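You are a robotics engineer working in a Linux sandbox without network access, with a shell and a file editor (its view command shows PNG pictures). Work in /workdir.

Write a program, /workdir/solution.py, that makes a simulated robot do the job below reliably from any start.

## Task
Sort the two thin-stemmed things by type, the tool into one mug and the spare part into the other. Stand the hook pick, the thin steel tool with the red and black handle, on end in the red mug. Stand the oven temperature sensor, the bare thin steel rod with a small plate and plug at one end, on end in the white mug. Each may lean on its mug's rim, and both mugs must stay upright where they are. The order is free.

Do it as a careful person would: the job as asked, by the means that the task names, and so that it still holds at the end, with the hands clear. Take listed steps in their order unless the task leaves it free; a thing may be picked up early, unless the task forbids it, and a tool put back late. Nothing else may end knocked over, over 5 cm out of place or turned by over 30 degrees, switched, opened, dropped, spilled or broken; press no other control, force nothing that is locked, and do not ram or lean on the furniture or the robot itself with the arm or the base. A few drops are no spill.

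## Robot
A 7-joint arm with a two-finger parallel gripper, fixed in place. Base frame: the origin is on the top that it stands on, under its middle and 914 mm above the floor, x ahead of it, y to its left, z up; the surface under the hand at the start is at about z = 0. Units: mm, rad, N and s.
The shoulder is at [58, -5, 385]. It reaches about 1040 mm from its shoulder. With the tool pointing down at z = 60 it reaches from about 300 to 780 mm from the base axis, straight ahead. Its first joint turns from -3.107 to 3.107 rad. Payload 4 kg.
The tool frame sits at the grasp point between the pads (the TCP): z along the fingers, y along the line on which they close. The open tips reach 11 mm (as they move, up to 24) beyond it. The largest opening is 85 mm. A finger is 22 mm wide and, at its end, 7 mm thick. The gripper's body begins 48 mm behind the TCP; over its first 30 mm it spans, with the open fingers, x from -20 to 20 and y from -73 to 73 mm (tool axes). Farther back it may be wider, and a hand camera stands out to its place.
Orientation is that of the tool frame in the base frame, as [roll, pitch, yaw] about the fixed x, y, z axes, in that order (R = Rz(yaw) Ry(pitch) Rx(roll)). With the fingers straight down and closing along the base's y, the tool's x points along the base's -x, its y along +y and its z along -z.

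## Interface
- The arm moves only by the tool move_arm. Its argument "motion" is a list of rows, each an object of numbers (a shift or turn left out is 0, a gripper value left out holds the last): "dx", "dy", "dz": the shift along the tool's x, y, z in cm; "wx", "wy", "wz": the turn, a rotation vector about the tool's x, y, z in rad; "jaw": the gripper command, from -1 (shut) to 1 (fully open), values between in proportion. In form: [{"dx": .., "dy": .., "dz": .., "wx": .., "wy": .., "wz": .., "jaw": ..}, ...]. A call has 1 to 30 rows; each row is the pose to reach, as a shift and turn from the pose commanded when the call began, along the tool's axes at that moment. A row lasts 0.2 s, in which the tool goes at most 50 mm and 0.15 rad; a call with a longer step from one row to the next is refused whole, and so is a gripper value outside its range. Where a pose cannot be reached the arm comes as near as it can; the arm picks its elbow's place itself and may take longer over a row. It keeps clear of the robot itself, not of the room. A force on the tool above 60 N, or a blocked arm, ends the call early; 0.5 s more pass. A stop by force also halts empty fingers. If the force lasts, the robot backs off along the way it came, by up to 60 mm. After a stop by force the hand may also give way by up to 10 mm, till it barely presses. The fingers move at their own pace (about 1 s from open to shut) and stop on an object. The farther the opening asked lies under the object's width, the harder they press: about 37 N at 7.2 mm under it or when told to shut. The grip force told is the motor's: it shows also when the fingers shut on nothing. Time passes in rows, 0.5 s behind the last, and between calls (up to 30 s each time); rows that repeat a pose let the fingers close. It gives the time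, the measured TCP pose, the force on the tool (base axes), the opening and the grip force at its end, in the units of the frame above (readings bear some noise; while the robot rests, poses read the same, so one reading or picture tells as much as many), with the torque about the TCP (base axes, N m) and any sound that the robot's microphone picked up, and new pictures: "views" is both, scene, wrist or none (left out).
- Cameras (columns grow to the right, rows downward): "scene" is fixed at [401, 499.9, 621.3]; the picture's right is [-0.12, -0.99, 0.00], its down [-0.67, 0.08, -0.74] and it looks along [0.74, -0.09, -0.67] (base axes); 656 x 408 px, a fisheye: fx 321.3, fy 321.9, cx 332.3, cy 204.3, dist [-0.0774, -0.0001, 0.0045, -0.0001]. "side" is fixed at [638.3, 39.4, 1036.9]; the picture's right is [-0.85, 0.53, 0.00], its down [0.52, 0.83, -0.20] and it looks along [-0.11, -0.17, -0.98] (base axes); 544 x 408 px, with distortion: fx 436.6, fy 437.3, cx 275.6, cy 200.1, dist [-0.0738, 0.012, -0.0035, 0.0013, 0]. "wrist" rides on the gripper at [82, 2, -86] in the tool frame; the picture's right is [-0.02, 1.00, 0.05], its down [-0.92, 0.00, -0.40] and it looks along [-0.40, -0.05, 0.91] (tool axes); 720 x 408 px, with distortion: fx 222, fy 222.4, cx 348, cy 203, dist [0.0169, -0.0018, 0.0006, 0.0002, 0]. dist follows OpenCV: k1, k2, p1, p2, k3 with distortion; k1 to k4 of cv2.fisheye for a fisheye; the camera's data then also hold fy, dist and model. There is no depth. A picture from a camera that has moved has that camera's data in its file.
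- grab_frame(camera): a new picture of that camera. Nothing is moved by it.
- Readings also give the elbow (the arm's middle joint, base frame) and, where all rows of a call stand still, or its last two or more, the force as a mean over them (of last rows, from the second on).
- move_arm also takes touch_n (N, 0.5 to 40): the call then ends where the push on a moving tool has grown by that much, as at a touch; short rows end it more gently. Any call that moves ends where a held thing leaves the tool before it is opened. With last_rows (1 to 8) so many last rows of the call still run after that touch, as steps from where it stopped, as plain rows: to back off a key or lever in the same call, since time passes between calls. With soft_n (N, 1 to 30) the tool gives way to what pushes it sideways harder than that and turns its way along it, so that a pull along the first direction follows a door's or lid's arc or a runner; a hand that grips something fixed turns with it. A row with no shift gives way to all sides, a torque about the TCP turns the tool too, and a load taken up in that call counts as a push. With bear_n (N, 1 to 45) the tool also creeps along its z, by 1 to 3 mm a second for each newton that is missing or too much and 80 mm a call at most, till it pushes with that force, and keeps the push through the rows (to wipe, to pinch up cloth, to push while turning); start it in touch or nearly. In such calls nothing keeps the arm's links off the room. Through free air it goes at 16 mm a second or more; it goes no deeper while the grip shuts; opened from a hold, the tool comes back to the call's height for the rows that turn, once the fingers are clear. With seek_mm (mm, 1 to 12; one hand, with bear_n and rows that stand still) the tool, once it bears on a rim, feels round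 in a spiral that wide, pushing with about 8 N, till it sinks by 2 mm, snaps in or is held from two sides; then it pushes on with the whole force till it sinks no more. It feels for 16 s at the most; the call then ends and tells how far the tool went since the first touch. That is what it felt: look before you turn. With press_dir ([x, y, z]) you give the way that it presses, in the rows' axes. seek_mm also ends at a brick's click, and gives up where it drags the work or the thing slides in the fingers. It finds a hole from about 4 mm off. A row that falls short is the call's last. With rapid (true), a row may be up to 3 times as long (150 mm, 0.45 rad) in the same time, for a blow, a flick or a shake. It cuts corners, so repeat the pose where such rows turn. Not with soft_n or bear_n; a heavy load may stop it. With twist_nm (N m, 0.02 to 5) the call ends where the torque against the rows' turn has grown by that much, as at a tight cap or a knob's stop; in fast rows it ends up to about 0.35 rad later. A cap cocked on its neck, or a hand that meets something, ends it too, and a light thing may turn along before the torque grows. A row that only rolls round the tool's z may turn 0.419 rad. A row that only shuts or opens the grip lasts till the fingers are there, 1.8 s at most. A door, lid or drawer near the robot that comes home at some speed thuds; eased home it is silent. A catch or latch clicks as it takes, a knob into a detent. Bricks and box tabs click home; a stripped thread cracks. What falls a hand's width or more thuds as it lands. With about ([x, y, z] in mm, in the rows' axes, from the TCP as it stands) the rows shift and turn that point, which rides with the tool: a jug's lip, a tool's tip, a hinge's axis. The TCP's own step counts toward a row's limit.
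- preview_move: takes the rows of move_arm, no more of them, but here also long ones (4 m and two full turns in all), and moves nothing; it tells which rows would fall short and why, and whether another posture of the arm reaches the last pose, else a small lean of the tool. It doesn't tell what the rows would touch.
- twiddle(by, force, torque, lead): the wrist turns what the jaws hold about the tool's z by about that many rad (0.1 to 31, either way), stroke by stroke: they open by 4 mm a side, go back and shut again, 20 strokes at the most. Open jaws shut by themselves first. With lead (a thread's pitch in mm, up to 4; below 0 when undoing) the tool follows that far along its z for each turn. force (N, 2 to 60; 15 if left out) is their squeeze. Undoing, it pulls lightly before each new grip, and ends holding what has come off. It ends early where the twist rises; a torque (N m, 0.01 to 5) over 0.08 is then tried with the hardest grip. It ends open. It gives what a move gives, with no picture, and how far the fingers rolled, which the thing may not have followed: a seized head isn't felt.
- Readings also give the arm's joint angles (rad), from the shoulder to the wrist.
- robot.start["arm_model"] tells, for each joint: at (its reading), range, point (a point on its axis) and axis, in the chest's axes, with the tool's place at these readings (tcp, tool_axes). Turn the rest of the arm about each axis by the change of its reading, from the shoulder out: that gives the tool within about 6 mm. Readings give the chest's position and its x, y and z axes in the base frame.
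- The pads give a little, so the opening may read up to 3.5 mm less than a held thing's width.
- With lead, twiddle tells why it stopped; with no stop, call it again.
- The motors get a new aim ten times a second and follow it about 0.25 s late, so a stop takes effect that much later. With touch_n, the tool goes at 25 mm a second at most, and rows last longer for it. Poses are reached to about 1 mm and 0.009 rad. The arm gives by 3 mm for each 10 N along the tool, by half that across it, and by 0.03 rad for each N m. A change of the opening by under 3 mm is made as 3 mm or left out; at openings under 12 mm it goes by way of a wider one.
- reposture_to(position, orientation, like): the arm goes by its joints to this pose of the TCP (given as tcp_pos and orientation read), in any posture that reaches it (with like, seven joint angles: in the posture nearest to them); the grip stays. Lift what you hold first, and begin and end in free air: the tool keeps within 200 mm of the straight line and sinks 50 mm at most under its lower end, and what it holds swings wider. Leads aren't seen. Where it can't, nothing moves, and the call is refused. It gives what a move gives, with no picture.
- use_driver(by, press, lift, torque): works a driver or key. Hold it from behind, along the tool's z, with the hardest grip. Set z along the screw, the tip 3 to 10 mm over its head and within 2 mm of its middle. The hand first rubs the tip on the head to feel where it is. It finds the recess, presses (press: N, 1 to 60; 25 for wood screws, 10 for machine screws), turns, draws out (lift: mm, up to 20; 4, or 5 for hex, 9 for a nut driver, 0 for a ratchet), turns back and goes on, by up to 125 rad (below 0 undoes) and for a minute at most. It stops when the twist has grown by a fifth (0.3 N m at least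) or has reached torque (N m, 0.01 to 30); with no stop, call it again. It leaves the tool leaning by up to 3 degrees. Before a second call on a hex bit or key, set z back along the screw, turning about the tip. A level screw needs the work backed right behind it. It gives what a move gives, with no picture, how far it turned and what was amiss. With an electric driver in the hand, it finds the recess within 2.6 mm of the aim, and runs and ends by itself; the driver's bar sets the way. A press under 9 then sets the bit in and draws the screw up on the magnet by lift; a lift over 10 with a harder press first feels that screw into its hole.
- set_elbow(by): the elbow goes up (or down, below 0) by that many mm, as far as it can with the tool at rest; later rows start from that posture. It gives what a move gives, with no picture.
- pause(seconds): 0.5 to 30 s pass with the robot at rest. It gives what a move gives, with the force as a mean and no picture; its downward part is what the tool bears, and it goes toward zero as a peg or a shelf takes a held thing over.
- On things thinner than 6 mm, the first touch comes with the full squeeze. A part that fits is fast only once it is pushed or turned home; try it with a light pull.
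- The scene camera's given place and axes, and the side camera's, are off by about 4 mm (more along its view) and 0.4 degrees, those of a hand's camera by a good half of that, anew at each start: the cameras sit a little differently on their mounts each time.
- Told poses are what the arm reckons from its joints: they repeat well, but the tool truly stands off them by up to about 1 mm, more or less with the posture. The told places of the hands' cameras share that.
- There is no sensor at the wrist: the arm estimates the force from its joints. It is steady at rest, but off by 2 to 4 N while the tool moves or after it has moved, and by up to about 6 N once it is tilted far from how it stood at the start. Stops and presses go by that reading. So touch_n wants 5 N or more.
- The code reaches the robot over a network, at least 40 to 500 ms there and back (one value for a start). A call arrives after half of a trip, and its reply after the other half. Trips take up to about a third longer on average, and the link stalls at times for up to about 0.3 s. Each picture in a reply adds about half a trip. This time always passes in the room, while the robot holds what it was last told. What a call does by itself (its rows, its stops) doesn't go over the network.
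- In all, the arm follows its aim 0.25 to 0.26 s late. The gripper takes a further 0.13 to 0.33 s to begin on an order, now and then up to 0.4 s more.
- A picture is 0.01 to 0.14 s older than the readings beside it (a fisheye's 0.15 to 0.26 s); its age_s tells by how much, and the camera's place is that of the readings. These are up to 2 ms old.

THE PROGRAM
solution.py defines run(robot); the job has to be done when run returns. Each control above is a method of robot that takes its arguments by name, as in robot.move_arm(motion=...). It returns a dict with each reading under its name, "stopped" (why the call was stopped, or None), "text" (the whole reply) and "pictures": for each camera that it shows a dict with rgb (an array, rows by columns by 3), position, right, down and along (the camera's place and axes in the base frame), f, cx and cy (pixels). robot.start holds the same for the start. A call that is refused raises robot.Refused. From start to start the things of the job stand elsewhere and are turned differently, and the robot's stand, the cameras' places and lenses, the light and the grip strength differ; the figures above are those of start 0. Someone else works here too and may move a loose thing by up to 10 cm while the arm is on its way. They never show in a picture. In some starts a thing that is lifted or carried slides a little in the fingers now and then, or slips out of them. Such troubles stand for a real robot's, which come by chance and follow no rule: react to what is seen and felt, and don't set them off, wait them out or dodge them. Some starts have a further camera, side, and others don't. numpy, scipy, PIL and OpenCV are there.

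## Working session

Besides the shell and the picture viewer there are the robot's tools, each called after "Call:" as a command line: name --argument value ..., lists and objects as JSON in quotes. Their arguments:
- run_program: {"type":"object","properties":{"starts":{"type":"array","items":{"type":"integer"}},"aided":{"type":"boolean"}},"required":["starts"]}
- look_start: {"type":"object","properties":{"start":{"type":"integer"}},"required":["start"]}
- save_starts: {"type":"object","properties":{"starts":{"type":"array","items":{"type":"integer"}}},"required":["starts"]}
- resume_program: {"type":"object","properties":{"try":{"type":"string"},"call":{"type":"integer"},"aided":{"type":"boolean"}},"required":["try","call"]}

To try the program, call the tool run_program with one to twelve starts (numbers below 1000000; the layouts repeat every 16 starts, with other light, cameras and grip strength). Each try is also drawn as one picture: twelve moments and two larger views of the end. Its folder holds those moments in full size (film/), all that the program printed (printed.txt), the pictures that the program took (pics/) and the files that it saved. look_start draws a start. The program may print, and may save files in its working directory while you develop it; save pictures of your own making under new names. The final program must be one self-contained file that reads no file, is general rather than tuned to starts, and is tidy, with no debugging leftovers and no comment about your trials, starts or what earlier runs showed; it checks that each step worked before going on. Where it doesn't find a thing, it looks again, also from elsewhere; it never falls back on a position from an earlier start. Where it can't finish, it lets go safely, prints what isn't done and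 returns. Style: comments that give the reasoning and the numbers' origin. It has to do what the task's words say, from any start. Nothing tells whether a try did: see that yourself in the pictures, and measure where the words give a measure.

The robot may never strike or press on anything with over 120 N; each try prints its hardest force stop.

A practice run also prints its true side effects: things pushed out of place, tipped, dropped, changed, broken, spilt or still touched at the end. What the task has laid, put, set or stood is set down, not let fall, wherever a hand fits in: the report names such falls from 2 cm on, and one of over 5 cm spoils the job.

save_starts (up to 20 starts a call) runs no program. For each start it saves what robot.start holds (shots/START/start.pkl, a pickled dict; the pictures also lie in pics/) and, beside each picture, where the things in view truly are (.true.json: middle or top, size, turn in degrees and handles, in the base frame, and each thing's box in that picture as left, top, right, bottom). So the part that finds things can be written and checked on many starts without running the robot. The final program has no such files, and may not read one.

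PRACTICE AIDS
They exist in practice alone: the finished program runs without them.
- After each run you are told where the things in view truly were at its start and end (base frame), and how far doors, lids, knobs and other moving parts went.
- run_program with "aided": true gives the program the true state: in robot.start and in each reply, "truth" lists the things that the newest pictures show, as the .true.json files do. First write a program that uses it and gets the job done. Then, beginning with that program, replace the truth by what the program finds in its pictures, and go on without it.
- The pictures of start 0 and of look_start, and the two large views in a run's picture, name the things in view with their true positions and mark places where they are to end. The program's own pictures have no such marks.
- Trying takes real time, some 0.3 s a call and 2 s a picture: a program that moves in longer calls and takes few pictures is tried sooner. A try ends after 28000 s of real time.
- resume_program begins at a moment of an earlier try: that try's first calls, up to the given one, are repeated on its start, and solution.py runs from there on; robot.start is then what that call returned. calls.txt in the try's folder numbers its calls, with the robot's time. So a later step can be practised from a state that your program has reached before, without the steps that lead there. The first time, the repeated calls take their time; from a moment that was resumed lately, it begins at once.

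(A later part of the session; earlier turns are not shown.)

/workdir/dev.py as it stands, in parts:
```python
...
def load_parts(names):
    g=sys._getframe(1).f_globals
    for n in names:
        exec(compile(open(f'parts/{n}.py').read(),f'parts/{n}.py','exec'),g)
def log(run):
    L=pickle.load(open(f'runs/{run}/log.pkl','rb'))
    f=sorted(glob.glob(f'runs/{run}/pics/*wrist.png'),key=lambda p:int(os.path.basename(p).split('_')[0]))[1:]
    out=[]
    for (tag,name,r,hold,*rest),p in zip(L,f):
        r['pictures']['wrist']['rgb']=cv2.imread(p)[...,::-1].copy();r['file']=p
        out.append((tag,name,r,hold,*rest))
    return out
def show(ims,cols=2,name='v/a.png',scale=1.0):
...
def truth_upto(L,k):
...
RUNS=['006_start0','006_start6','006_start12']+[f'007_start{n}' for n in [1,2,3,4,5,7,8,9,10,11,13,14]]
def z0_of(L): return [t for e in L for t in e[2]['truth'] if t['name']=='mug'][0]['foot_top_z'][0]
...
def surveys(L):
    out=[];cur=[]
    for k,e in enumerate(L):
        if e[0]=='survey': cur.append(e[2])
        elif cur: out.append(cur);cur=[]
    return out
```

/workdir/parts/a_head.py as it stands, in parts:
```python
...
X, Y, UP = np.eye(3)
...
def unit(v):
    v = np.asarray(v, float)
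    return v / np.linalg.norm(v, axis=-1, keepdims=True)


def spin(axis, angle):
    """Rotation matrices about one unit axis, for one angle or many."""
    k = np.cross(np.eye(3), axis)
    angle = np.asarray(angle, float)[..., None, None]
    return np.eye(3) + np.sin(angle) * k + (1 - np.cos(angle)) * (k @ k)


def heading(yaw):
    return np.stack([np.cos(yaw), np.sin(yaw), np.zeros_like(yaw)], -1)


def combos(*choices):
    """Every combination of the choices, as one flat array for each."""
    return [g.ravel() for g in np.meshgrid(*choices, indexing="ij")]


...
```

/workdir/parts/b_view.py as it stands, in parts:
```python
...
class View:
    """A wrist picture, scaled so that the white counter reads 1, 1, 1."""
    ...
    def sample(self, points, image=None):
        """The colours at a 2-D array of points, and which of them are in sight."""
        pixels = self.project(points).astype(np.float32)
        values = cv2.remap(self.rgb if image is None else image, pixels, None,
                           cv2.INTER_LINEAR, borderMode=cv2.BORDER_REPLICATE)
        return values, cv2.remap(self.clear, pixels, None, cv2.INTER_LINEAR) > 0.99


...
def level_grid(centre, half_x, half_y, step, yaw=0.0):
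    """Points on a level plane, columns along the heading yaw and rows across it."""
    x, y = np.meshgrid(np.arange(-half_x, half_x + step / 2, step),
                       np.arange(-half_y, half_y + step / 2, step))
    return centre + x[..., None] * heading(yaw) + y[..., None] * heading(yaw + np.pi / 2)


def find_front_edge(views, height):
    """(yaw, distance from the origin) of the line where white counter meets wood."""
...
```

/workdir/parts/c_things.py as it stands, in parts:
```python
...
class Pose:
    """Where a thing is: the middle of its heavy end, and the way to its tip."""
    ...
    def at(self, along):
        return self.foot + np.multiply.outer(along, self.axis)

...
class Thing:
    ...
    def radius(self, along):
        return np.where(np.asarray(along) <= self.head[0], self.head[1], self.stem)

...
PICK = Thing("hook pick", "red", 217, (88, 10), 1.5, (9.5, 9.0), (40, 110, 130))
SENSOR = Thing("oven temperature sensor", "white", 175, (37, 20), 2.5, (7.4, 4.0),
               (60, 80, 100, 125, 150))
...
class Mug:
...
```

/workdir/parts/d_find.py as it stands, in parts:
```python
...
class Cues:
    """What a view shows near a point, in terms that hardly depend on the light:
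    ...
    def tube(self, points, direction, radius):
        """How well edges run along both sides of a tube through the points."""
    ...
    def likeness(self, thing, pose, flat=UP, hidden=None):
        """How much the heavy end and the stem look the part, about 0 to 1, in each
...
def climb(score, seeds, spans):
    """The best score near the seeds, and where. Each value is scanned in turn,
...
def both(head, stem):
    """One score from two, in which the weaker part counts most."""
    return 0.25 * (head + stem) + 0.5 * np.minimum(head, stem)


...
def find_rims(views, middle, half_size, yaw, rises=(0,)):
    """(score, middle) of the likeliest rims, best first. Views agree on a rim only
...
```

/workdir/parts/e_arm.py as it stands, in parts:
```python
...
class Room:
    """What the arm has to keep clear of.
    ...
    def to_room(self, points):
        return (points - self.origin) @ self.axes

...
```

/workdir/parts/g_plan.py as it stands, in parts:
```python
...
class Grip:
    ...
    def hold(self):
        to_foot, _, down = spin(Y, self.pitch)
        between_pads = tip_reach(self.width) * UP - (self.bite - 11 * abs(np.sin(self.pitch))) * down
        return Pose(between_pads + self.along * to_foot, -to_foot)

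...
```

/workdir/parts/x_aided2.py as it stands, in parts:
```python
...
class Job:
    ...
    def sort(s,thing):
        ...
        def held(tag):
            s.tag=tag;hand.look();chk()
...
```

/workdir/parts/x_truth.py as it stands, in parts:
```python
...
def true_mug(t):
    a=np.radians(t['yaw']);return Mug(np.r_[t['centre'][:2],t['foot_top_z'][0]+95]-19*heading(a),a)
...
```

```bash
cd /workdir && export OMP_NUM_THREADS=1 OPENBLAS_NUM_THREADS=1 && python - <<'E'
import json,glob,collections
S=collections.defaultdict(set)
for f in glob.glob('shots/*/pics/*.true.json'):
    d=json.load(open(f))
    for t in (d if isinstance(d,list) else d.get('things',[])):
        if 'size' in t: S[t['name']].add(tuple(t['size']))
for k in ['mug','hook pick','oven temperature sensor','impact driver']: print(k,S[k])
E
cat > t_held.py <<'E'
from dev import *
load_parts(['a_head','b_view','c_things','d_find','e_arm','x_truth'])
np.set_printoptions(suppress=True,precision=1,linewidth=200)
def fit_held(before, view, thing, hold, grip=125):
    along, across = combos(np.arange(-2, thing.head[0] + 6, 0.8), np.arange(-1.2, 1.21, 0.04) * thing.head[1])
    def pose(slide, swing, shift):
        axis = spin(Y, swing) @ hold.axis
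        return Pose(hold.at(grip) + np.multiply.outer(shift, np.cross(hold.axis, Y)) + (axis.T * (slide - grip)).T, axis)
    def pattern(cues, held):
        v=cues.view
        points = held.at(along) + (across[:, None] * Y)[:, None] + RISE[thing]*np.cross(held.axis,Y)
        values, seen = v.sample(v.tcp + points @ v.tool.T, cues.image)
        return values[..., :2] * seen[..., None], seen
    old, new = (Cues(v, v.tcp + v.tool @ hold.at(thing.head[0])) for v in (before, view))
    was, seen0 = pattern(old, pose(*np.zeros((3, 1))))
    def score(slide, swing, shift):
        now, seen = pattern(new, pose(slide, swing, shift))
        a=was*seen[...,None];b=now*seen0[...,None]
        return (a * b).sum((0, 2)) / np.sqrt((was ** 2).sum() * (b ** 2).sum((0, 2)) + 1e-6) - PR*(np.abs(slide) + 100*np.abs(swing) + 2*np.abs(shift))
    seeds = np.c_[tuple(combos(np.arange(-12,13,2.), np.linspace(-0.4,0.4,21),[0]))]
    best, values = climb(score, seeds[np.argsort(-score(*seeds.T))[:8]], (2, 0.04,2))
    for k in range(3):
        seeds=values+np.c_[tuple(combos(*[np.linspace(-1,1,7)]*3))]*np.array([2,.04,3])/2**k
        sc=score(*seeds.T);best,values=sc.max(),seeds[sc.argmax()]
    return best, pose(*values), values
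RISE={SENSOR:4,PICK:0};PR=float(sys.argv[2]);REF=int(sys.argv[1])
from multiprocessing import Pool
def one(a):
    run,k,n,h,items=a;E=[]
    if len(items)<4: return '',[]
    th=SENSOR if n==SENSOR.name else PICK;hold=Pose(*h);ref=View(items[REF][1]);f0=Pose(*items[REF][2]);n_=np.cross(hold.axis,Y)
    o=f'{run[9:]} {k} {n[:4]} p{np.degrees(np.arcsin(-hold.axis[2])):.0f}'
    for tag,r,f in items[REF+1:]:
        t=time.time();sc,g,val=fit_held(ref,View(r),th,hold);e=g.foot-hold.foot;d=f[0]-f0.foot
        o+=f' | {tag[:3]} {sc:.2f} {e@hold.axis:.0f},{e@n_:.0f} T{d@hold.axis:.0f},{d@n_:.0f}'
        if tag!='in':E.append(((e-d)@n_,d@n_,sc,time.time()-t))
    return o,E
R=Pool().map(one,pickle.load(open('held.pkl','rb')))
if len(sys.argv)>3: print('\n'.join(o for o,_ in R if o))
E=np.array(sum([e for _,e in R],[]));print(np.sqrt((E**2).mean(0)),np.sort(np.abs(E[:,0]))[-6:],np.sort(E[:,2])[:5]*100)
E
python t_held.py 1 0.001 v; python t_held.py 0 0.001
```

```text
mug {(116.0, 78.0, 95.0)}
hook pick {(217.0, 21.0, 22.0)}
oven temperature sensor {(175.0, 40.0, 14.0)}
impact driver {(115.0, 71.0, 201.0)}
0 19 oven p22 | mug 0.71 -0,-0 T0,3 | ove 0.75 -0,-1 T0,4 | in 0.20 3,-0 T-0,-13
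0 30 hook p-0 | mug 0.73 0,1 T-0,1 | ove 0.86 -0,-0 T-1,-1 | in 0.20 18,27 T-1,-1
6 20 oven p38 | mug 0.62 2,-5 T-0,-7 | ove 0.55 1,-6 T-0,-7 | in 0.40 6,8 T0,-6
6 31 hook p0 | mug 0.82 -0,-6 T0,-6 | ove 0.64 -1,-6 T1,-4 | in 0.07 13,4 T0,-4
12 13 oven p38 | mug 0.61 3,3 T0,3 | ove 0.62 1,-1 T-0,3 | in 0.43 4,9 T0,5
12 24 hook p-0 | mug 0.83 0,-0 T0,1 | ove 0.86 -0,-1 T0,1 | in -0.06 7,56 T-0,4
1 51 oven p30 | mug 0.55 -1,-2 T1,-3 | ove 0.61 -1,-3 T0,-4 | in 0.10 8,-4 T1,-2
1 62 hook p0 | mug 0.69 0,-0 T-1,5 | ove 0.74 0,-1 T-1,-1 | in 0.02 5,-23 T-1,2
2 14 oven p22 | mug 0.68 -1,-1 T0,-0 | ove 0.64 -2,-4 T0,-0 | in 0.19 17,-36 T1,2
2 25 hook p0 | mug 0.80 -0,0 T0,-1 | ove 0.89 -0,0 T-0,0 | in 0.22 8,-41 T1,1
3 14 oven p38 | mug 0.70 -0,-1 T0,-1 | ove 0.55 -1,-1 T-0,1 | in 0.32 5,-8 T-1,3
3 25 hook p0 | mug 0.75 0,-2 T0,0 | ove 0.81 0,-0 T1,-1 | in 0.20 4,0 T1,-1
4 17 oven p22 | mug 0.60 2,2 T-0,4 | ove 0.55 0,-8 T-1,-4 | in 0.25 6,-39 T-1,-2
4 28 hook p8 | mug 0.80 0,-4 T1,-6 | ove 0.75 0,-5 T1,-6 | in 0.13 -9,-0 T1,-6
5 17 oven p-0 | mug 0.81 0,3 T0,-2 | ove 0.69 0,2 T0,-3 | in 0.04 27,54 T1,-3
5 28 hook p-0 | mug 0.70 1,-13 T1,-13 | ove 0.71 -2,-17 T-1,-20 | in 0.23 22,55 T-0,-21
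7 55 hook p-0 | mug 0.78 0,-6 T-0,-6 | ove 0.75 -1,-9 T-1,-10 | in 0.18 20,49 T-1,-9
8 14 oven p22 | mug 0.57 1,1 T1,4 | ove 0.60 -0,0 T1,4 | in 0.17 11,-37 T1,7
8 25 hook p-0 | mug 0.73 -0,-1 T-1,0 | ove 0.80 -0,-2 T-0,-1 | in 0.02 -10,16 T-1,2
9 34 oven p8 | mug 0.71 -1,-2 T-1,4 | ove 0.65 0,-21 T1,-11 | in 0.17 26,-40 T1,-10
9 75 hook p30 | mug 0.68 0,-5 T0,-7 | ove 0.67 -0,-6 T0,-4 | in 0.04 -5,4 T1,-6
10 21 oven p38 | mug 0.72 0,-2 T0,-2 | ove 0.66 1,-1 T1,-2 | in 0.50 1,-0 T1,-0
10 32 hook p-0 | mug 0.81 0,-1 T-1,-1 | ove 0.77 -0,0 T-0,1 | in 0.13 16,7 T0,0
11 21 oven p22 | mug 0.64 1,-0 T-1,4 | ove 0.72 0,-0 T-1,4 | in 0.28 -1,-59 T-1,7
11 32 hook p-0 | mug 0.86 -0,-0 T1,-0 | ove 0.81 -0,-2 T1,1 | in 0.02 -9,2 T1,-0
13 14 oven p22 | mug 0.58 0,-9 T0,7 | ove 0.54 -0,-17 T-0,-4 | in 0.23 6,0 T-1,-3
13 35 hook p-0 | mug 0.76 -0,-3 T0,-4 | ove 0.69 -1,-9 T-0,-11 | in 0.01 8,-5 T-0,-11
14 24 oven p-0 | mug 0.67 -0,-4 T1,-4 | ove 0.67 -2,-11 T-1,-7 | in -0.01 -9,47 T-4,-13
14 35 hook p-0 | mug 0.89 1,-8 T1,-8 | ove 0.77 -0,-6 T1,-8 | in 0.03 10,29 T1,-7
[3.9 5.5 0.7 2.2] [ 5.   5.3  6.3 10.2 13.4 16.3] [54.1 54.6 54.8 55.3 55.5]
[4.  4.6 0.7 2.2] [ 6.8  8.3 11.3 11.5 13.6 15.1] [40.9 42.9 44.8 47.3 50.7]
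```

```bash
cd /workdir && export OMP_NUM_THREADS=1 OPENBLAS_NUM_THREADS=1 && cat > t_st.py <<'E'
from dev import *
load_parts(['a_head','b_view','c_things','d_find','e_arm','x_truth'])
np.set_printoptions(suppress=True,precision=2,linewidth=200)
def hides(mug, eye, points):
    """inside points: hidden unless the ray leaves by the opening"""
    part = (mug.top[2] - points[..., 2:]) / np.maximum(eye[2] - points[..., 2:], 1e-3)
    return (part[..., 0] > 0) & (np.linalg.norm(points + part * (eye - points) - mug.top, axis=-1) > mug.RADIUS - 4)
def fit_standing(view, thing, mug):
    cues = Cues(view, mug.top + 40 * UP)
    def pose(lean, back, aside, out):
        foot = mug.top + (mug.FLOOR + 3 - mug.HEIGHT) * UP + (heading(lean + np.pi / 2).T * aside - heading(lean).T * back).T
        return Pose(foot, unit(mug.top + (heading(lean).T * out).T - foot))
    def parts(*values):
        p=pose(*values)
        return cues.likeness(thing, p, hidden=lambda points: points[..., 2] < mug.top[2] + 5)[1]-0.002*(np.abs(values[1]-10)+np.abs(values[2]))-0.01*np.abs(values[3]-33)
    seeds = np.c_[tuple(combos(np.radians(np.arange(0, 360, 3)), [4, 12, 20], [-10, 0, 10], [33]))]
    best, values = climb(parts, seeds[np.argsort(-parts(*seeds.T))[:20]], (0.05, 4, 5, 2))
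    return best, pose(*values), values
from multiprocessing import Pool
def one(run):
    L=log(run);z0=z0_of(L);out=[];T=truth_upto(L,len(L));room=Room(*find_front_edge([View(r) for r in surveys(L)[0]],0))
    M=dict(zip(['white','red'],sorted([true_mug(t) for t in T.values() if t['name']=='mug'],key=lambda m:room.to_room(m.top)[1])))
    for k,(tag,n,r,h) in enumerate(L):
        if tag not in('back','check','survey','close'): continue
        v=View(r);T=truth_upto(L,k)
        for th in(PICK,SENSOR):
            m=M[th.mug];pts=m.top+np.c_[tuple(combos([-40,40],[-40,40],[0,50]))]
            if tag=='back':
                if n!=th.name: continue
            elif v.sample(pts[None])[1].mean()<1 or np.linalg.norm(v.eye-m.top)>400: continue
            inside=th.name in T and T[th.name]['centre'][2]>z0+60
            rs,top=find_rims([v],m.top,(100,100),0)[0] if tag!='back' else (0,m.top)
            sc,p,val=fit_standing(v,th,Mug(top))
            out.append((run[9:],k,tag,th.name[:4],inside,round(float(sc),2),round(float(rs),2),round(np.linalg.norm(top-m.top)),round(np.linalg.norm(p.at(th.length/2)-T[th.name]['centre'])) if inside else 0))
    return out
R=sum(Pool().map(one,RUNS),[])
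for key in sorted({r[2:5] for r in R}):
    A=np.array([r[5:] for r in R if r[2:5]==key]);print(key,len(A),np.sort(A[:,0])[:6] if key[2] else np.sort(A[:,0])[-6:],'rim',A[:,1].min(),np.sort(A[:,2])[-2:],'err',np.sort(A[:,3])[-4:])
print([r for r in R if r[4] and r[2]!='survey' and(r[5]<.3 or r[8]>20)]);print([r for r in R if not r[4] and r[5]>.25])
E
python t_st.py
```

```text
('back', 'hook', True) 15 [0.31 0.36 0.43 0.47 0.49 0.61] rim 0.0 [0. 0.] err [19. 27. 47. 70.]
('back', 'oven', True) 14 [0.47 0.48 0.5  0.55 0.63 0.81] rim 0.0 [0. 0.] err [ 4.  4.  6. 12.]
('check', 'hook', False) 4 [0.16 0.28 0.33 0.69] rim 0.64 [4. 4.] err [0. 0. 0. 0.]
('check', 'hook', True) 30 [0.35 0.36 0.42 0.61 0.67 0.7 ] rim 0.36 [7. 8.] err [29. 50. 59. 78.]
('check', 'oven', True) 29 [0.47 0.57 0.64 0.67 0.8  0.8 ] rim 0.54 [6. 7.] err [19. 24. 32. 49.]
('survey', 'hook', False) 3 [0.36 0.46 0.5 ] rim 0.65 [2. 7.] err [0. 0. 0.]
('survey', 'oven', False) 6 [-0.05 -0.04  0.07  0.24  0.33  0.69] rim 0.69 [6. 6.] err [0. 0. 0. 0.]
[('0', 25, 'check', 'oven', True, 0.57, 0.66, 1, 24), ('0', 37, 'check', 'hook', True, 0.97, 0.52, 2, 59), ('12', 31, 'check', 'hook', True, 0.81, 0.56, 5, 78), ('2', 30, 'back', 'hook', True, 0.61, 0.0, 0, 27), ('4', 23, 'check', 'oven', True, 0.67, 0.61, 1, 49), ('4', 33, 'back', 'hook', True, 0.49, 0.0, 0, 70), ('4', 34, 'check', 'hook', True, 0.87, 0.55, 4, 50), ('5', 24, 'check', 'oven', True, 0.88, 0.63, 3, 32), ('9', 80, 'back', 'hook', True, 0.88, 0.0, 0, 47), ('9', 81, 'check', 'hook', True, 0.86, 0.54, 1, 29)]
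[('0', 25, 'check', 'hook', False, 0.33, 0.72, 4, 0), ('0', 26, 'check', 'hook', False, 0.28, 0.7, 1, 0), ('6', 1, 'survey', 'hook', False, 0.46, 0.68, 1, 0), ('1', 0, 'survey', 'oven', False, 0.33, 0.71, 1, 0), ('3', 20, 'check', 'hook', False, 0.69, 0.64, 4, 0), ('4', 0, 'survey', 'hook', False, 0.5, 0.65, 7, 0), ('4', 0, 'survey', 'oven', False, 0.69, 0.69, 6, 0), ('10', 14, 'survey', 'hook', False, 0.36, 0.75, 2, 0)]
```

```bash
cd /workdir && export OMP_NUM_THREADS=1 OPENBLAS_NUM_THREADS=1 && cat > t_st2.py <<'E'
from dev import *
load_parts(['a_head','b_view','c_things','d_find','e_arm','x_truth'])
ims=[]
for run in RUNS:
    L=log(run);z0=z0_of(L);T=truth_upto(L,len(L));room=Room(*find_front_edge([View(r) for r in surveys(L)[0]],0))
    M=dict(zip(['white','red'],sorted([true_mug(t) for t in T.values() if t['name']=='mug'],key=lambda m:room.to_room(m.top)[1])))
    for k,(tag,n,r,h) in enumerate(L):
        if tag=='check':
            v=View(r);m=M['red' if n==PICK.name else 'white']
            ims.append(v.sample(level_grid(m.top,110,110,1.5,room.yaw))[0])
show(ims[:54],9)
E
python t_st2.py
```

```text
(no output)
```

View /workdir/v/a.png

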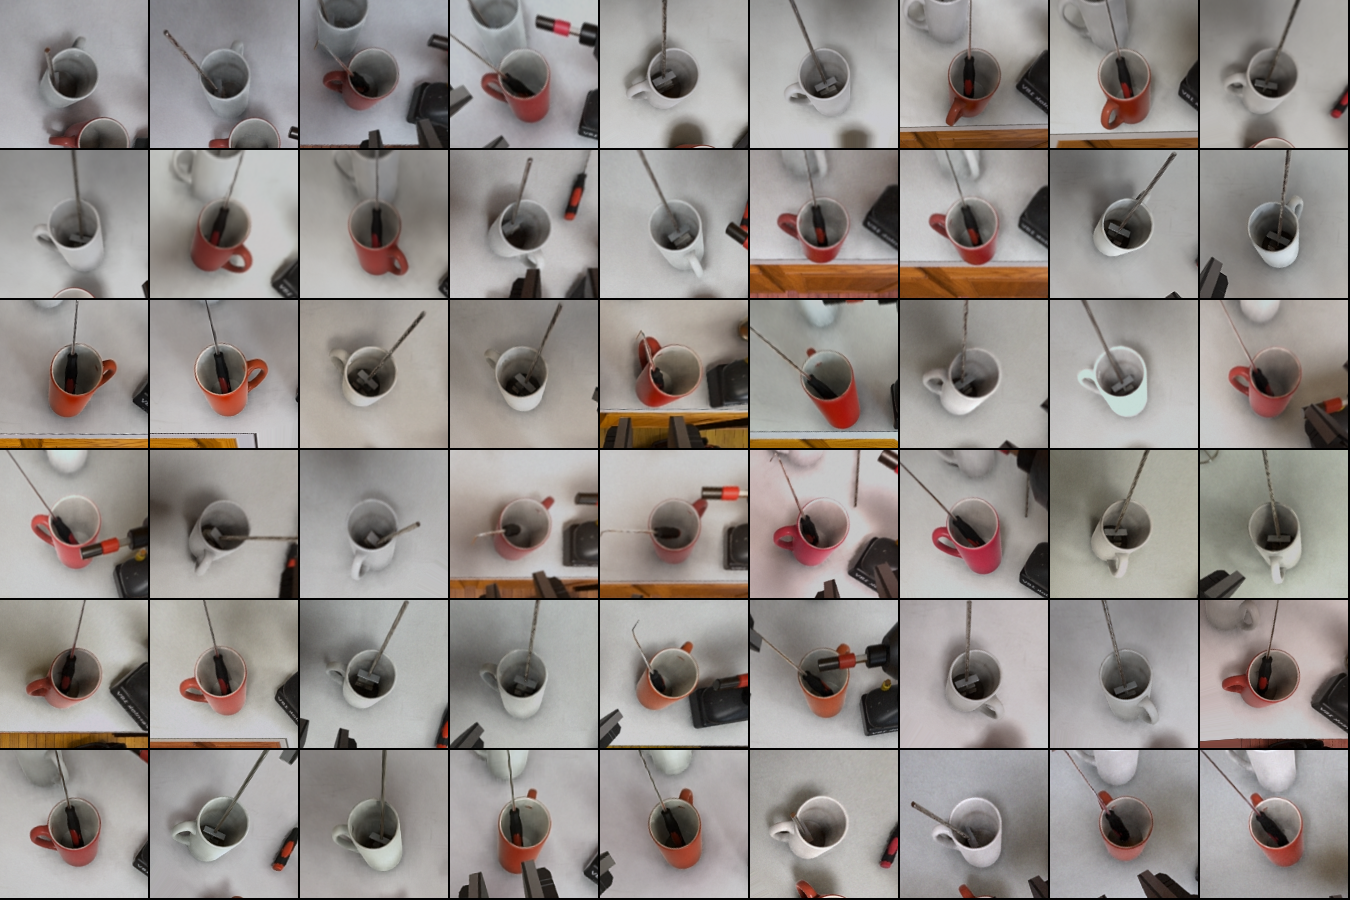

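```bash
cd /workdir && export OMP_NUM_THREADS=1 OPENBLAS_NUM_THREADS=1 && cat > t_st.py <<'E'
from dev import *
load_parts(['a_head','b_view','c_things','d_find','e_arm','x_truth'])
np.set_printoptions(suppress=True,precision=2,linewidth=200)
def fit_standing(view, thing, mug):
    cues = Cues(view, mug.top)
    def pose(lean, back, aside, out):
        foot = mug.top + (mug.FLOOR + 3 - mug.HEIGHT) * UP + (heading(lean + np.pi / 2).T * aside - heading(lean).T * back).T
        return Pose(foot, unit(mug.top + (heading(lean).T * out).T - foot))
    def score(*values):
        p=pose(*values)
        return both(*(cues.tube(p.at(along), p.axis, np.maximum(0.9*thing.radius(along), 1.0*cues.pixel)[:,None,None]) for along in (np.arange(45,81,5),np.arange(115,171,8))))
    seeds = np.c_[tuple(combos(np.radians(np.arange(0, 360, 2)), [0,5,10,15,20,25], [-12,-8,-4, 0,4,8, 12], [29,33]))]
    sc=score(*seeds.T);best,values=sc.max(),seeds[sc.argmax()]
    return best, pose(*values), values
from multiprocessing import Pool
def one(run):
    L=log(run);z0=z0_of(L);out=[];T=truth_upto(L,len(L));room=Room(*find_front_edge([View(r) for r in surveys(L)[0]],0))
    M=dict(zip(['white','red'],sorted([true_mug(t) for t in T.values() if t['name']=='mug'],key=lambda m:room.to_room(m.top)[1])))
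    for k,(tag,n,r,h) in enumerate(L):
        if tag not in('check','survey','close'): continue
        v=View(r);T=truth_upto(L,k)
        for th in(PICK,SENSOR):
            m=M[th.mug];pts=m.top+np.c_[tuple(combos([-30,30],[-30,30],[0]))]
            if v.sample(pts[None])[1].mean()<1 or np.linalg.norm(v.eye-m.top)>480: continue
            inside=th.name in T and T[th.name]['centre'][2]>z0+60
            rs,top=find_rims([v],m.top,(100,100),0)[0]
            sc,p,val=fit_standing(v,th,Mug(top))
            out.append((run[9:],k,tag,th.name[:4],inside,round(float(sc),2),round(float(rs),2),round(np.linalg.norm(top-m.top)),round(np.linalg.norm(p.at(th.length/2)-T[th.name]['centre'])) if inside else 0))
    return out
R=sum(Pool().map(one,RUNS),[])
for key in sorted({r[2:5] for r in R}):
    A=np.array([r[5:] for r in R if r[2:5]==key]);print(key,len(A),np.sort(A[:,0])[:8] if key[2] else np.sort(A[:,0])[-6:],'rim',A[:,1].min(),np.sort(A[:,2])[-2:],'err',np.sort(A[:,3])[-4:])
print([r for r in R if r[4] and r[2]=='check' and(r[5]<.3 or r[8]>20)]);print([r for r in R if not r[4] and r[5]>.25])
E
python t_st.py
```

```text
('check', 'hook', False) 6 [0.07 0.2  0.23 0.28 0.34 0.52] rim 0.64 [4. 4.] err [0. 0. 0. 0.]
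('check', 'hook', True) 30 [0.71 0.8  0.82 0.83 0.84 0.87 0.91 0.91] rim 0.36 [7. 8.] err [ 8.  8.  9. 17.]
('check', 'oven', False) 2 [0.1 0.1] rim 0.45 [1. 4.] err [0. 0.]
('check', 'oven', True) 45 [0.43 0.43 0.45 0.46 0.48 0.48 0.49 0.49] rim 0.46 [ 7. 10.] err [60. 60. 60. 63.]
('close', 'oven', False) 2 [0.21 0.25] rim 0.54 [6. 7.] err [0. 0.]
('survey', 'hook', False) 67 [0.59 0.6  0.61 0.65 0.71 0.72] rim 0.24 [ 8. 82.] err [0. 0. 0. 0.]
('survey', 'oven', False) 29 [0.55 0.61 0.61 0.62 0.62 0.65] rim 0.59 [6. 6.] err [0. 0. 0. 0.]
('survey', 'oven', True) 4 [0.48 0.75 0.77 1.01] rim 0.56 [1. 4.] err [ 1.  1.  3. 49.]
[('0', 36, 'check', 'oven', True, 0.62, 0.56, 1, 27), ('0', 37, 'check', 'oven', True, 0.74, 0.48, 2, 36), ('6', 26, 'check', 'oven', True, 0.46, 0.69, 1, 46), ('6', 27, 'check', 'oven', True, 0.91, 0.62, 1, 60), ('6', 38, 'check', 'oven', True, 0.6, 0.5, 2, 60), ('12', 20, 'check', 'oven', True, 0.86, 0.54, 1, 56), ('1', 58, 'check', 'oven', True, 0.69, 0.6, 3, 63), ('1', 68, 'check', 'oven', True, 0.53, 0.56, 3, 53), ('4', 23, 'check', 'oven', True, 0.52, 0.61, 1, 50), ('4', 24, 'check', 'oven', True, 0.6, 0.63, 7, 55), ('5', 24, 'check', 'oven', True, 1.08, 0.63, 3, 30), ('8', 20, 'check', 'oven', True, 0.81, 0.57, 4, 59), ('9', 41, 'check', 'oven', True, 0.61, 0.59, 4, 56), ('10', 27, 'check', 'oven', True, 0.45, 0.69, 3, 49), ('10', 28, 'check', 'oven', True, 0.61, 0.6, 3, 60), ('10', 38, 'check', 'oven', True, 1.14, 0.59, 4, 56), ('11', 28, 'check', 'oven', True, 0.85, 0.63, 1, 54), ('13', 41, 'check', 'oven', True, 0.53, 0.68, 3, 22), ('14', 31, 'check', 'oven', True, 0.8, 0.54, 3, 59)]
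[('0', 0, 'survey', 'hook', False, 0.41, 0.72, 4, 0), ('0', 1, 'survey', 'hook', False, 0.57, 0.58, 4, 0), ('0', 2, 'survey', 'oven', False, 0.62, 0.59, 4, 0), ('0', 6, 'survey', 'hook', False, 0.26, 0.71, 3, 0), ('0', 7, 'survey', 'hook', False, 0.6, 0.59, 4, 0), ('0', 8, 'survey', 'oven', False, 0.55, 0.64, 4, 0), ('0', 25, 'check', 'hook', False, 0.34, 0.72, 4, 0), ('0', 26, 'check', 'hook', False, 0.28, 0.7, 1, 0), ('6', 1, 'survey', 'oven', False, 0.38, 0.76, 1, 0), ('6', 2, 'survey', 'hook', False, 0.44, 0.69, 3, 0), ('6', 7, 'survey', 'oven', False, 0.44, 0.73, 3, 0), ('6', 8, 'survey', 'hook', False, 0.33, 0.69, 5, 0), ('12', 0, 'survey', 'oven', False, 0.61, 0.68, 1, 0), ('1', 0, 'survey', 'hook', False, 0.47, 0.61, 3, 0), ('1', 1, 'survey', 'hook', False, 0.45, 0.6, 6, 0), ('1', 2, 'survey', 'hook', False, 0.55, 0.57, 8, 0), ('1', 3, 'survey', 'oven', False, 0.65, 0.63, 4, 0), ('1', 17, 'survey', 'hook', False, 0.33, 0.63, 2, 0), ('1', 18, 'survey', 'hook', False, 0.53, 0.59, 5, 0), ('1', 20, 'survey', 'hook', False, 0.55, 0.66, 5, 0), ('1', 28, 'survey', 'hook', False, 0.59, 0.56, 4, 0), ('1', 29, 'survey', 'hook', False, 0.52, 0.47, 5, 0), ('1', 37, 'survey', 'hook', False, 0.39, 0.61, 3, 0), ('1', 38, 'survey', 'hook', False, 0.51, 0.54, 4, 0), ('2', 0, 'survey', 'hook', False, 0.29, 0.66, 8, 0), ('2', 1, 'survey', 'hook', False, 0.41, 0.63, 5, 0), ('2', 2, 'survey', 'hook', False, 0.49, 0.67, 4, 0), ('2', 3, 'survey', 'hook', False, 0.65, 0.67, 4, 0), ('3', 0, 'survey', 'hook', False, 0.61, 0.64, 4, 0), ('3', 1, 'survey', 'hook', False, 0.36, 0.62, 8, 0), ('3', 2, 'survey', 'hook', False, 0.48, 0.64, 4, 0), ('3', 3, 'survey', 'oven', False, 0.61, 0.69, 2, 0), ('3', 20, 'check', 'hook', False, 0.52, 0.64, 4, 0), ('4', 0, 'survey', 'hook', False, 0.26, 0.65,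 7, 0), ('4', 0, 'survey', 'oven', False, 0.47, 0.69, 6, 0), ('4', 1, 'survey', 'hook', False, 0.71, 0.35, 7, 0), ('4', 3, 'survey', 'hook', False, 0.46, 0.67, 4, 0), ('4', 10, 'survey', 'hook', False, 0.39, 0.68, 6, 0), ('4', 11, 'survey', 'hook', False, 0.72, 0.43, 6, 0), ('4', 12, 'survey', 'hook', False, 0.43, 0.24, 82, 0), ('5', 0, 'survey', 'hook', False, 0.32, 0.63, 4, 0), ('5', 0, 'survey', 'oven', False, 0.42, 0.66, 3, 0), ('5', 1, 'survey', 'hook', False, 0.39, 0.51, 2, 0), ('5', 2, 'survey', 'hook', False, 0.37, 0.64, 2, 0), ('5', 3, 'survey', 'hook', False, 0.46, 0.54, 1, 0), ('5', 10, 'survey', 'hook', False, 0.37, 0.63, 4, 0), ('5', 12, 'survey', 'hook', False, 0.44, 0.61, 4, 0), ('7', 0, 'survey', 'hook', False, 0.4, 0.7, 3, 0), ('7', 0, 'survey', 'oven', False, 0.28, 0.73, 3, 0), ('7', 17, 'survey', 'oven', False, 0.4, 0.68, 3, 0), ('7', 41, 'survey', 'hook', False, 0.27, 0.61, 3, 0), ('7', 42, 'survey', 'hook', False, 0.44, 0.52, 4, 0), ('8', 2, 'survey', 'hook', False, 0.43, 0.57, 5, 0), ('8', 3, 'survey', 'hook', False, 0.47, 0.63, 1, 0), ('9', 0, 'survey', 'hook', False, 0.43, 0.67, 6, 0), ('9', 1, 'survey', 'hook', False, 0.3, 0.54, 1, 0), ('9', 3, 'survey', 'hook', False, 0.5, 0.68, 5, 0), ('9', 17, 'survey', 'hook', False, 0.34, 0.67, 7, 0), ('9', 27, 'survey', 'oven', False, 0.62, 0.63, 4, 0), ('9', 28, 'survey', 'hook', False, 0.44, 0.51, 1, 0), ('9', 69, 'survey', 'hook', False, 0.44, 0.46, 1, 0), ('10', 0, 'survey', 'hook', False, 0.29, 0.75, 2, 0), ('10', 1, 'survey', 'hook', False, 0.51, 0.61, 4, 0), ('10', 3, 'survey', 'oven', False, 0.43, 0.67, 2, 0), ('10', 14, 'survey', 'hook', False, 0.27, 0.75, 2, 0), ('11', 0, 'survey', 'oven', False, 0.35, 0.75, 3, 0), ('11', 1, 'survey', 'hook', False, 0.45, 0.64, 1, 0), ('11', 3, 'survey', 'oven', False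, 0.45, 0.66, 4, 0), ('11', 7, 'survey', 'oven', False, 0.55, 0.75, 4, 0), ('11', 8, 'survey', 'hook', False, 0.39, 0.6, 1, 0), ('13', 3, 'survey', 'hook', False, 0.56, 0.69, 4, 0), ('14', 0, 'survey', 'hook', False, 0.36, 0.61, 6, 0), ('14', 7, 'survey', 'hook', False, 0.43, 0.68, 6, 0), ('14', 7, 'survey', 'oven', False, 0.35, 0.71, 4, 0), ('14', 8, 'survey', 'hook', False, 0.54, 0.59, 7, 0), ('14', 17, 'survey', 'hook', False, 0.4, 0.7, 4, 0), ('14', 17, 'survey', 'oven', False, 0.29, 0.71, 3, 0), ('14', 18, 'survey', 'hook', False, 0.53, 0.55, 7, 0)]
```

```bash
cd /workdir && export OMP_NUM_THREADS=1 OPENBLAS_NUM_THREADS=1 && cat > t_st.py <<'E'
from dev import *
load_parts(['a_head','b_view','c_things','d_find','e_arm','x_truth'])
np.set_printoptions(suppress=True,precision=2,linewidth=200)
def hides(top, eye, points):
    part = (top[2] - points[..., 2:]) / (eye[2] - points[..., 2:])
    return (part[..., 0] > 0) & (np.linalg.norm(points + part * (eye - points) - top, axis=-1) > Mug.RADIUS - 6)
def fit_standing(views, tops, thing):
    lean, back, aside, out = combos(np.radians(np.arange(0, 360, 2)), range(0,26,4), range(-12,13,4), [29,32,35])
    foot = (Mug.FLOOR + 3 - Mug.HEIGHT) * UP + (heading(lean + np.pi / 2).T * aside - heading(lean).T * back).T
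    axis = unit((heading(lean).T * out).T - foot)
    S=[]
    for view, top in zip(views, tops):
        cues = Cues(view, top + 30 * UP)
        h,s=cues.likeness(thing, Pose(top + foot, axis), hidden=lambda p: hides(top, view.eye, p))
        S.append(s)
    sc=np.min(S,0);i=sc.argmax()
    return sc[i], Pose(np.mean(tops,0)+foot[i],axis[i]),np.max(S,1)
from multiprocessing import Pool
def one(run):
    L=log(run);z0=z0_of(L);out=[];T=truth_upto(L,len(L));room=Room(*find_front_edge([View(r) for r in surveys(L)[0]],0))
    M=dict(zip(['white','red'],sorted([true_mug(t) for t in T.values() if t['name']=='mug'],key=lambda m:room.to_room(m.top)[1])));prev={}
    for k,(tag,n,r,h) in enumerate(L):
        if tag not in('check','survey','close'): continue
        v=View(r);T=truth_upto(L,k)
        for th in(PICK,SENSOR):
            m=M[th.mug];pts=m.top+np.c_[tuple(combos([-30,30],[-30,30],[0]))]
            if v.sample(pts[None])[1].mean()<1 or np.linalg.norm(v.eye-m.top)>480 or unit(v.eye-m.top)[2]<.75: continue
            inside=th.name in T and T[th.name]['centre'][2]>z0+60
            if inside and (tag!='check' or n!=th.name): continue
            rs,top=find_rims([v],m.top,(30,30),0)[0]
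            p0=prev.get((th,inside));prev[th,inside]=v,top
            if not p0: continue
            t=time.time();sc,p,one_=fit_standing([p0[0],v],[p0[1],top],th)
            out.append((run[9:],k,th.name[:4],inside,round(float(sc),2),round(np.linalg.norm(p.at(th.length/2)-T[th.name]['centre'])) if inside else 0,one_.min(),one_.max(),time.time()-t))
    return out
R=sum(Pool().map(one,RUNS),[])
for key in sorted({r[2:4] for r in R}):
    A=np.array([r[4:] for r in R if r[2:4]==key]);print(key,len(A),np.sort(A[:,0])[:8] if key[1] else np.sort(A[:,0])[-6:],'err',np.sort(A[:,1])[-4:],'single',np.sort(A[:,2])[:4] if key[1] else np.sort(A[:,3])[-6:],A[:,4].mean())
E
python t_st.py
```

```text
('hook', False) 56 [0.22 0.22 0.26 0.26 0.33 0.36] err [0. 0. 0. 0.] single [0.97 1.   1.   1.06 1.19 1.19] 1.115221279008048
('hook', True) 15 [-0.03  0.06  0.1   0.13  0.13  0.14  0.17  0.24] err [75. 77. 85. 87.] single [0.34 0.35 0.46 0.52] 1.10731946627299
('oven', False) 14 [0.16 0.16 0.18 0.27 0.27 0.34] err [0. 0. 0. 0.] single [0.53 0.61 0.69 0.83 0.9  0.9 ] 1.1803745542253767
('oven', True) 14 [0.08 0.09 0.11 0.12 0.14 0.14 0.21 0.25] err [20. 48. 61. 65.] single [0.26 0.28 0.3  0.31] 1.183737005506243
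```

```bash
cd /workdir && export OMP_NUM_THREADS=1 OPENBLAS_NUM_THREADS=1 && python - <<'E'
s=open('t_st.py').read()
a=s.index('def fit_standing');b=s.index('from multiprocessing')
s=s[:a]+'''def fit_standing(views, tops, thing):
    leans=np.radians(np.arange(0, 360, 1.5))
    lean, back, aside = combos(leans, np.arange(0,26,2.5), np.arange(-12,13,2))
    foot = (Mug.FLOOR + 3 - Mug.HEIGHT) * UP + (heading(lean + np.pi / 2).T * aside - heading(lean).T * back).T
    axis = unit(32*heading(lean) - foot)
    S=[]
    for view, top in zip(views, tops):
        cues = Cues(view, top + 30 * UP);p=Pose(top + foot, axis)
        def over_mug(points):
            part = (top[2] - points[..., 2:]) / (view.eye[2] - points[..., 2:])
            return (part[...,0]>0)|(np.linalg.norm(points + part * (view.eye - points) - top, axis=-1) < Mug.RADIUS + 4)
        h,s=cues.likeness(thing, p, hidden=over_mug)
        if MODE:
            along=np.arange(50,81,5);i=cues.tube(p.at(along), p.axis, np.maximum(0.9*thing.radius(along), 1.0*cues.pixel)[:,None,None]);s=both(s,i) if MODE==1 else s+.3*np.minimum(i,.5)
        S.append(s.reshape(len(leans),-1).max(1))
    sc=ndimage.gaussian_filter1d(np.min(ndimage.maximum_filter1d(S,11,mode='wrap'),0),1,mode='wrap');i=sc.argmax()
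    f=(Mug.FLOOR + 3 - Mug.HEIGHT) * UP-10*heading(leans[i])
    return sc[i], Pose(np.mean(tops,0)+f,unit(32*heading(leans[i])-f)),np.max(S,1)
MODE=int(sys.argv[1])
'''+s[b:]
open('t_st.py','w').write(s)
E
for m in 0 1; do python t_st.py $m; done
```

```text
multiprocessing.pool.RemoteTraceback: 
"""
Traceback (most recent call last):
  File "/workdir/t_st.py", line 41, in one
    t=time.time();sc,p,one_=fit_standing([p0[0],v],[p0[1],top],th)
                            ~~~~~~~~~~~~^^^^^^^^^^^^^^^^^^^^^^^^^^
  File "/workdir/t_st.py", line 18, in fit_standing
    h,s=cues.likeness(thing, p, hidden=over_mug)
        ~~~~~~~~~~~~~^^^^^^^^^^^^^^^^^^^^^^^^^^^
  File "parts/d_find.py", line 57, in likeness
    outline = (probe((7.5, 12.5), 16.3, 7).lengthwise + probe(37.5, 20, 0).lengthwise
               ~~~~~^^^^^^^^^^^^^^^^^^^^^^
  File "parts/d_find.py", line 39, in probe
    values, seen = self.view.sample(points, self.image)
                   ~~~~~~~~~~~~~~~~^^^^^^^^^^^^^^^^^^^^
  File "parts/b_view.py", line 45, in sample
    values = cv2.remap(self.rgb if image is None else image, pixels, None,
cv2.error: OpenCV(4.12.0) /io/opencv/modules/imgproc/src/imgwarp.cpp:1713: error: (-215:Assertion failed) dst.cols < SHRT_MAX && dst.rows < SHRT_MAX && src.cols < SHRT_MAX && src.rows < SHRT_MAX in function 'remap'

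"""

The above exception was the direct cause of the following exception:

Traceback (most recent call last):
  File "/workdir/t_st.py", line 44, in <module>
    R=sum(Pool().map(one,RUNS),[])
          ~~~~~~~~~~^^^^^^^^^^
cv2.error: OpenCV(4.12.0) /io/opencv/modules/imgproc/src/imgwarp.cpp:1713: error: (-215:Assertion failed) dst.cols < SHRT_MAX && dst.rows < SHRT_MAX && src.cols < SHRT_MAX && src.rows < SHRT_MAX in function 'remap'

multiprocessing.pool.RemoteTraceback: 
"""
Traceback (most recent call last):
  File "/workdir/t_st.py", line 41, in one
    t=time.time();sc,p,one_=fit_standing([p0[0],v],[p0[1],top],th)
                            ~~~~~~~~~~~~^^^^^^^^^^^^^^^^^^^^^^^^^^
  File "/workdir/t_st.py", line 18, in fit_standing
    h,s=cues.likeness(thing, p, hidden=over_mug)
        ~~~~~~~~~~~~~^^^^^^^^^^^^^^^^^^^^^^^^^^^
  File "parts/d_find.py", line 57, in likeness
    outline = (probe((7.5, 12.5), 16.3, 7).lengthwise + probe(37.5, 20, 0).lengthwise
               ~~~~~^^^^^^^^^^^^^^^^^^^^^^
  File "parts/d_find.py", line 39, in probe
    values, seen = self.view.sample(points, self.image)
                   ~~~~~~~~~~~~~~~~^^^^^^^^^^^^^^^^^^^^
  File "parts/b_view.py", line 45, in sample
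    values = cv2.remap(self.rgb if image is None else image, pixels, None,
cv2.error: OpenCV(4.12.0) /io/opencv/modules/imgproc/src/imgwarp.cpp:1713: error: (-215:Assertion failed) dst.cols < SHRT_MAX && dst.rows < SHRT_MAX && src.cols < SHRT_MAX && src.rows < SHRT_MAX in function 'remap'

"""

The above exception was the direct cause of the following exception:

Traceback (most recent call last):
  File "/workdir/t_st.py", line 44, in <module>
    R=sum(Pool().map(one,RUNS),[])
          ~~~~~~~~~~^^^^^^^^^^
cv2.error: OpenCV(4.12.0) /io/opencv/modules/imgproc/src/imgwarp.cpp:1713: error: (-215:Assertion failed) dst.cols < SHRT_MAX && dst.rows < SHRT_MAX && src.cols < SHRT_MAX && src.rows < SHRT_MAX in function 'remap'
```

```bash
cd /workdir && export OMP_NUM_THREADS=1 OPENBLAS_NUM_THREADS=1 && sed -i 's/np.arange(0,26,2.5), np.arange(-12,13,2)/np.arange(0,26,3), np.arange(-12,13,3)/' t_st.py && for m in 0 1; do python t_st.py $m 2>&1 | tail -4; done
```

```text
('hook', False) 56 [0.34 0.34 0.35 0.35 0.36 0.38] err [0. 0. 0. 0.] single [0.71 0.71 0.71 0.72 0.87 0.87] 0.8112231365271977
('hook', True) 15 [0.14 0.17 0.2  0.34 0.45 0.45 0.58 0.62] err [ 7. 12. 24. 32.] single [0.34 0.45 0.57 0.58] 0.8253809769948324
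('oven', False) 14 [0.17 0.24 0.24 0.28 0.29 0.35] err [0. 0. 0. 0.] single [0.35 0.36 0.36 0.45 0.53 0.66] 0.856918317931039
('oven', True) 14 [0.13 0.17 0.19 0.3  0.57 0.66 0.72 0.84] err [14. 15. 50. 58.] single [0.2  0.25 0.35 0.54] 0.8558981759207589
('hook', False) 56 [0.2  0.2  0.2  0.2  0.21 0.23] err [0. 0. 0. 0.] single [0.45 0.51 0.51 0.52 0.52 0.54] 0.8877845789705004
('hook', True) 15 [0.08 0.16 0.17 0.23 0.25 0.32 0.43 0.54] err [ 6. 10. 23. 93.] single [0.27 0.35 0.36 0.41] 0.8853970209757487
('oven', False) 14 [0.13 0.15 0.18 0.18 0.19 0.42] err [0. 0. 0. 0.] single [0.42 0.42 0.44 0.45 0.45 0.5 ] 0.9602479253496442
('oven', True) 14 [0.09 0.13 0.13 0.15 0.22 0.22 0.34 0.35] err [15. 23. 27. 50.] single [0.09 0.13 0.13 0.22] 0.9407004969460624
```

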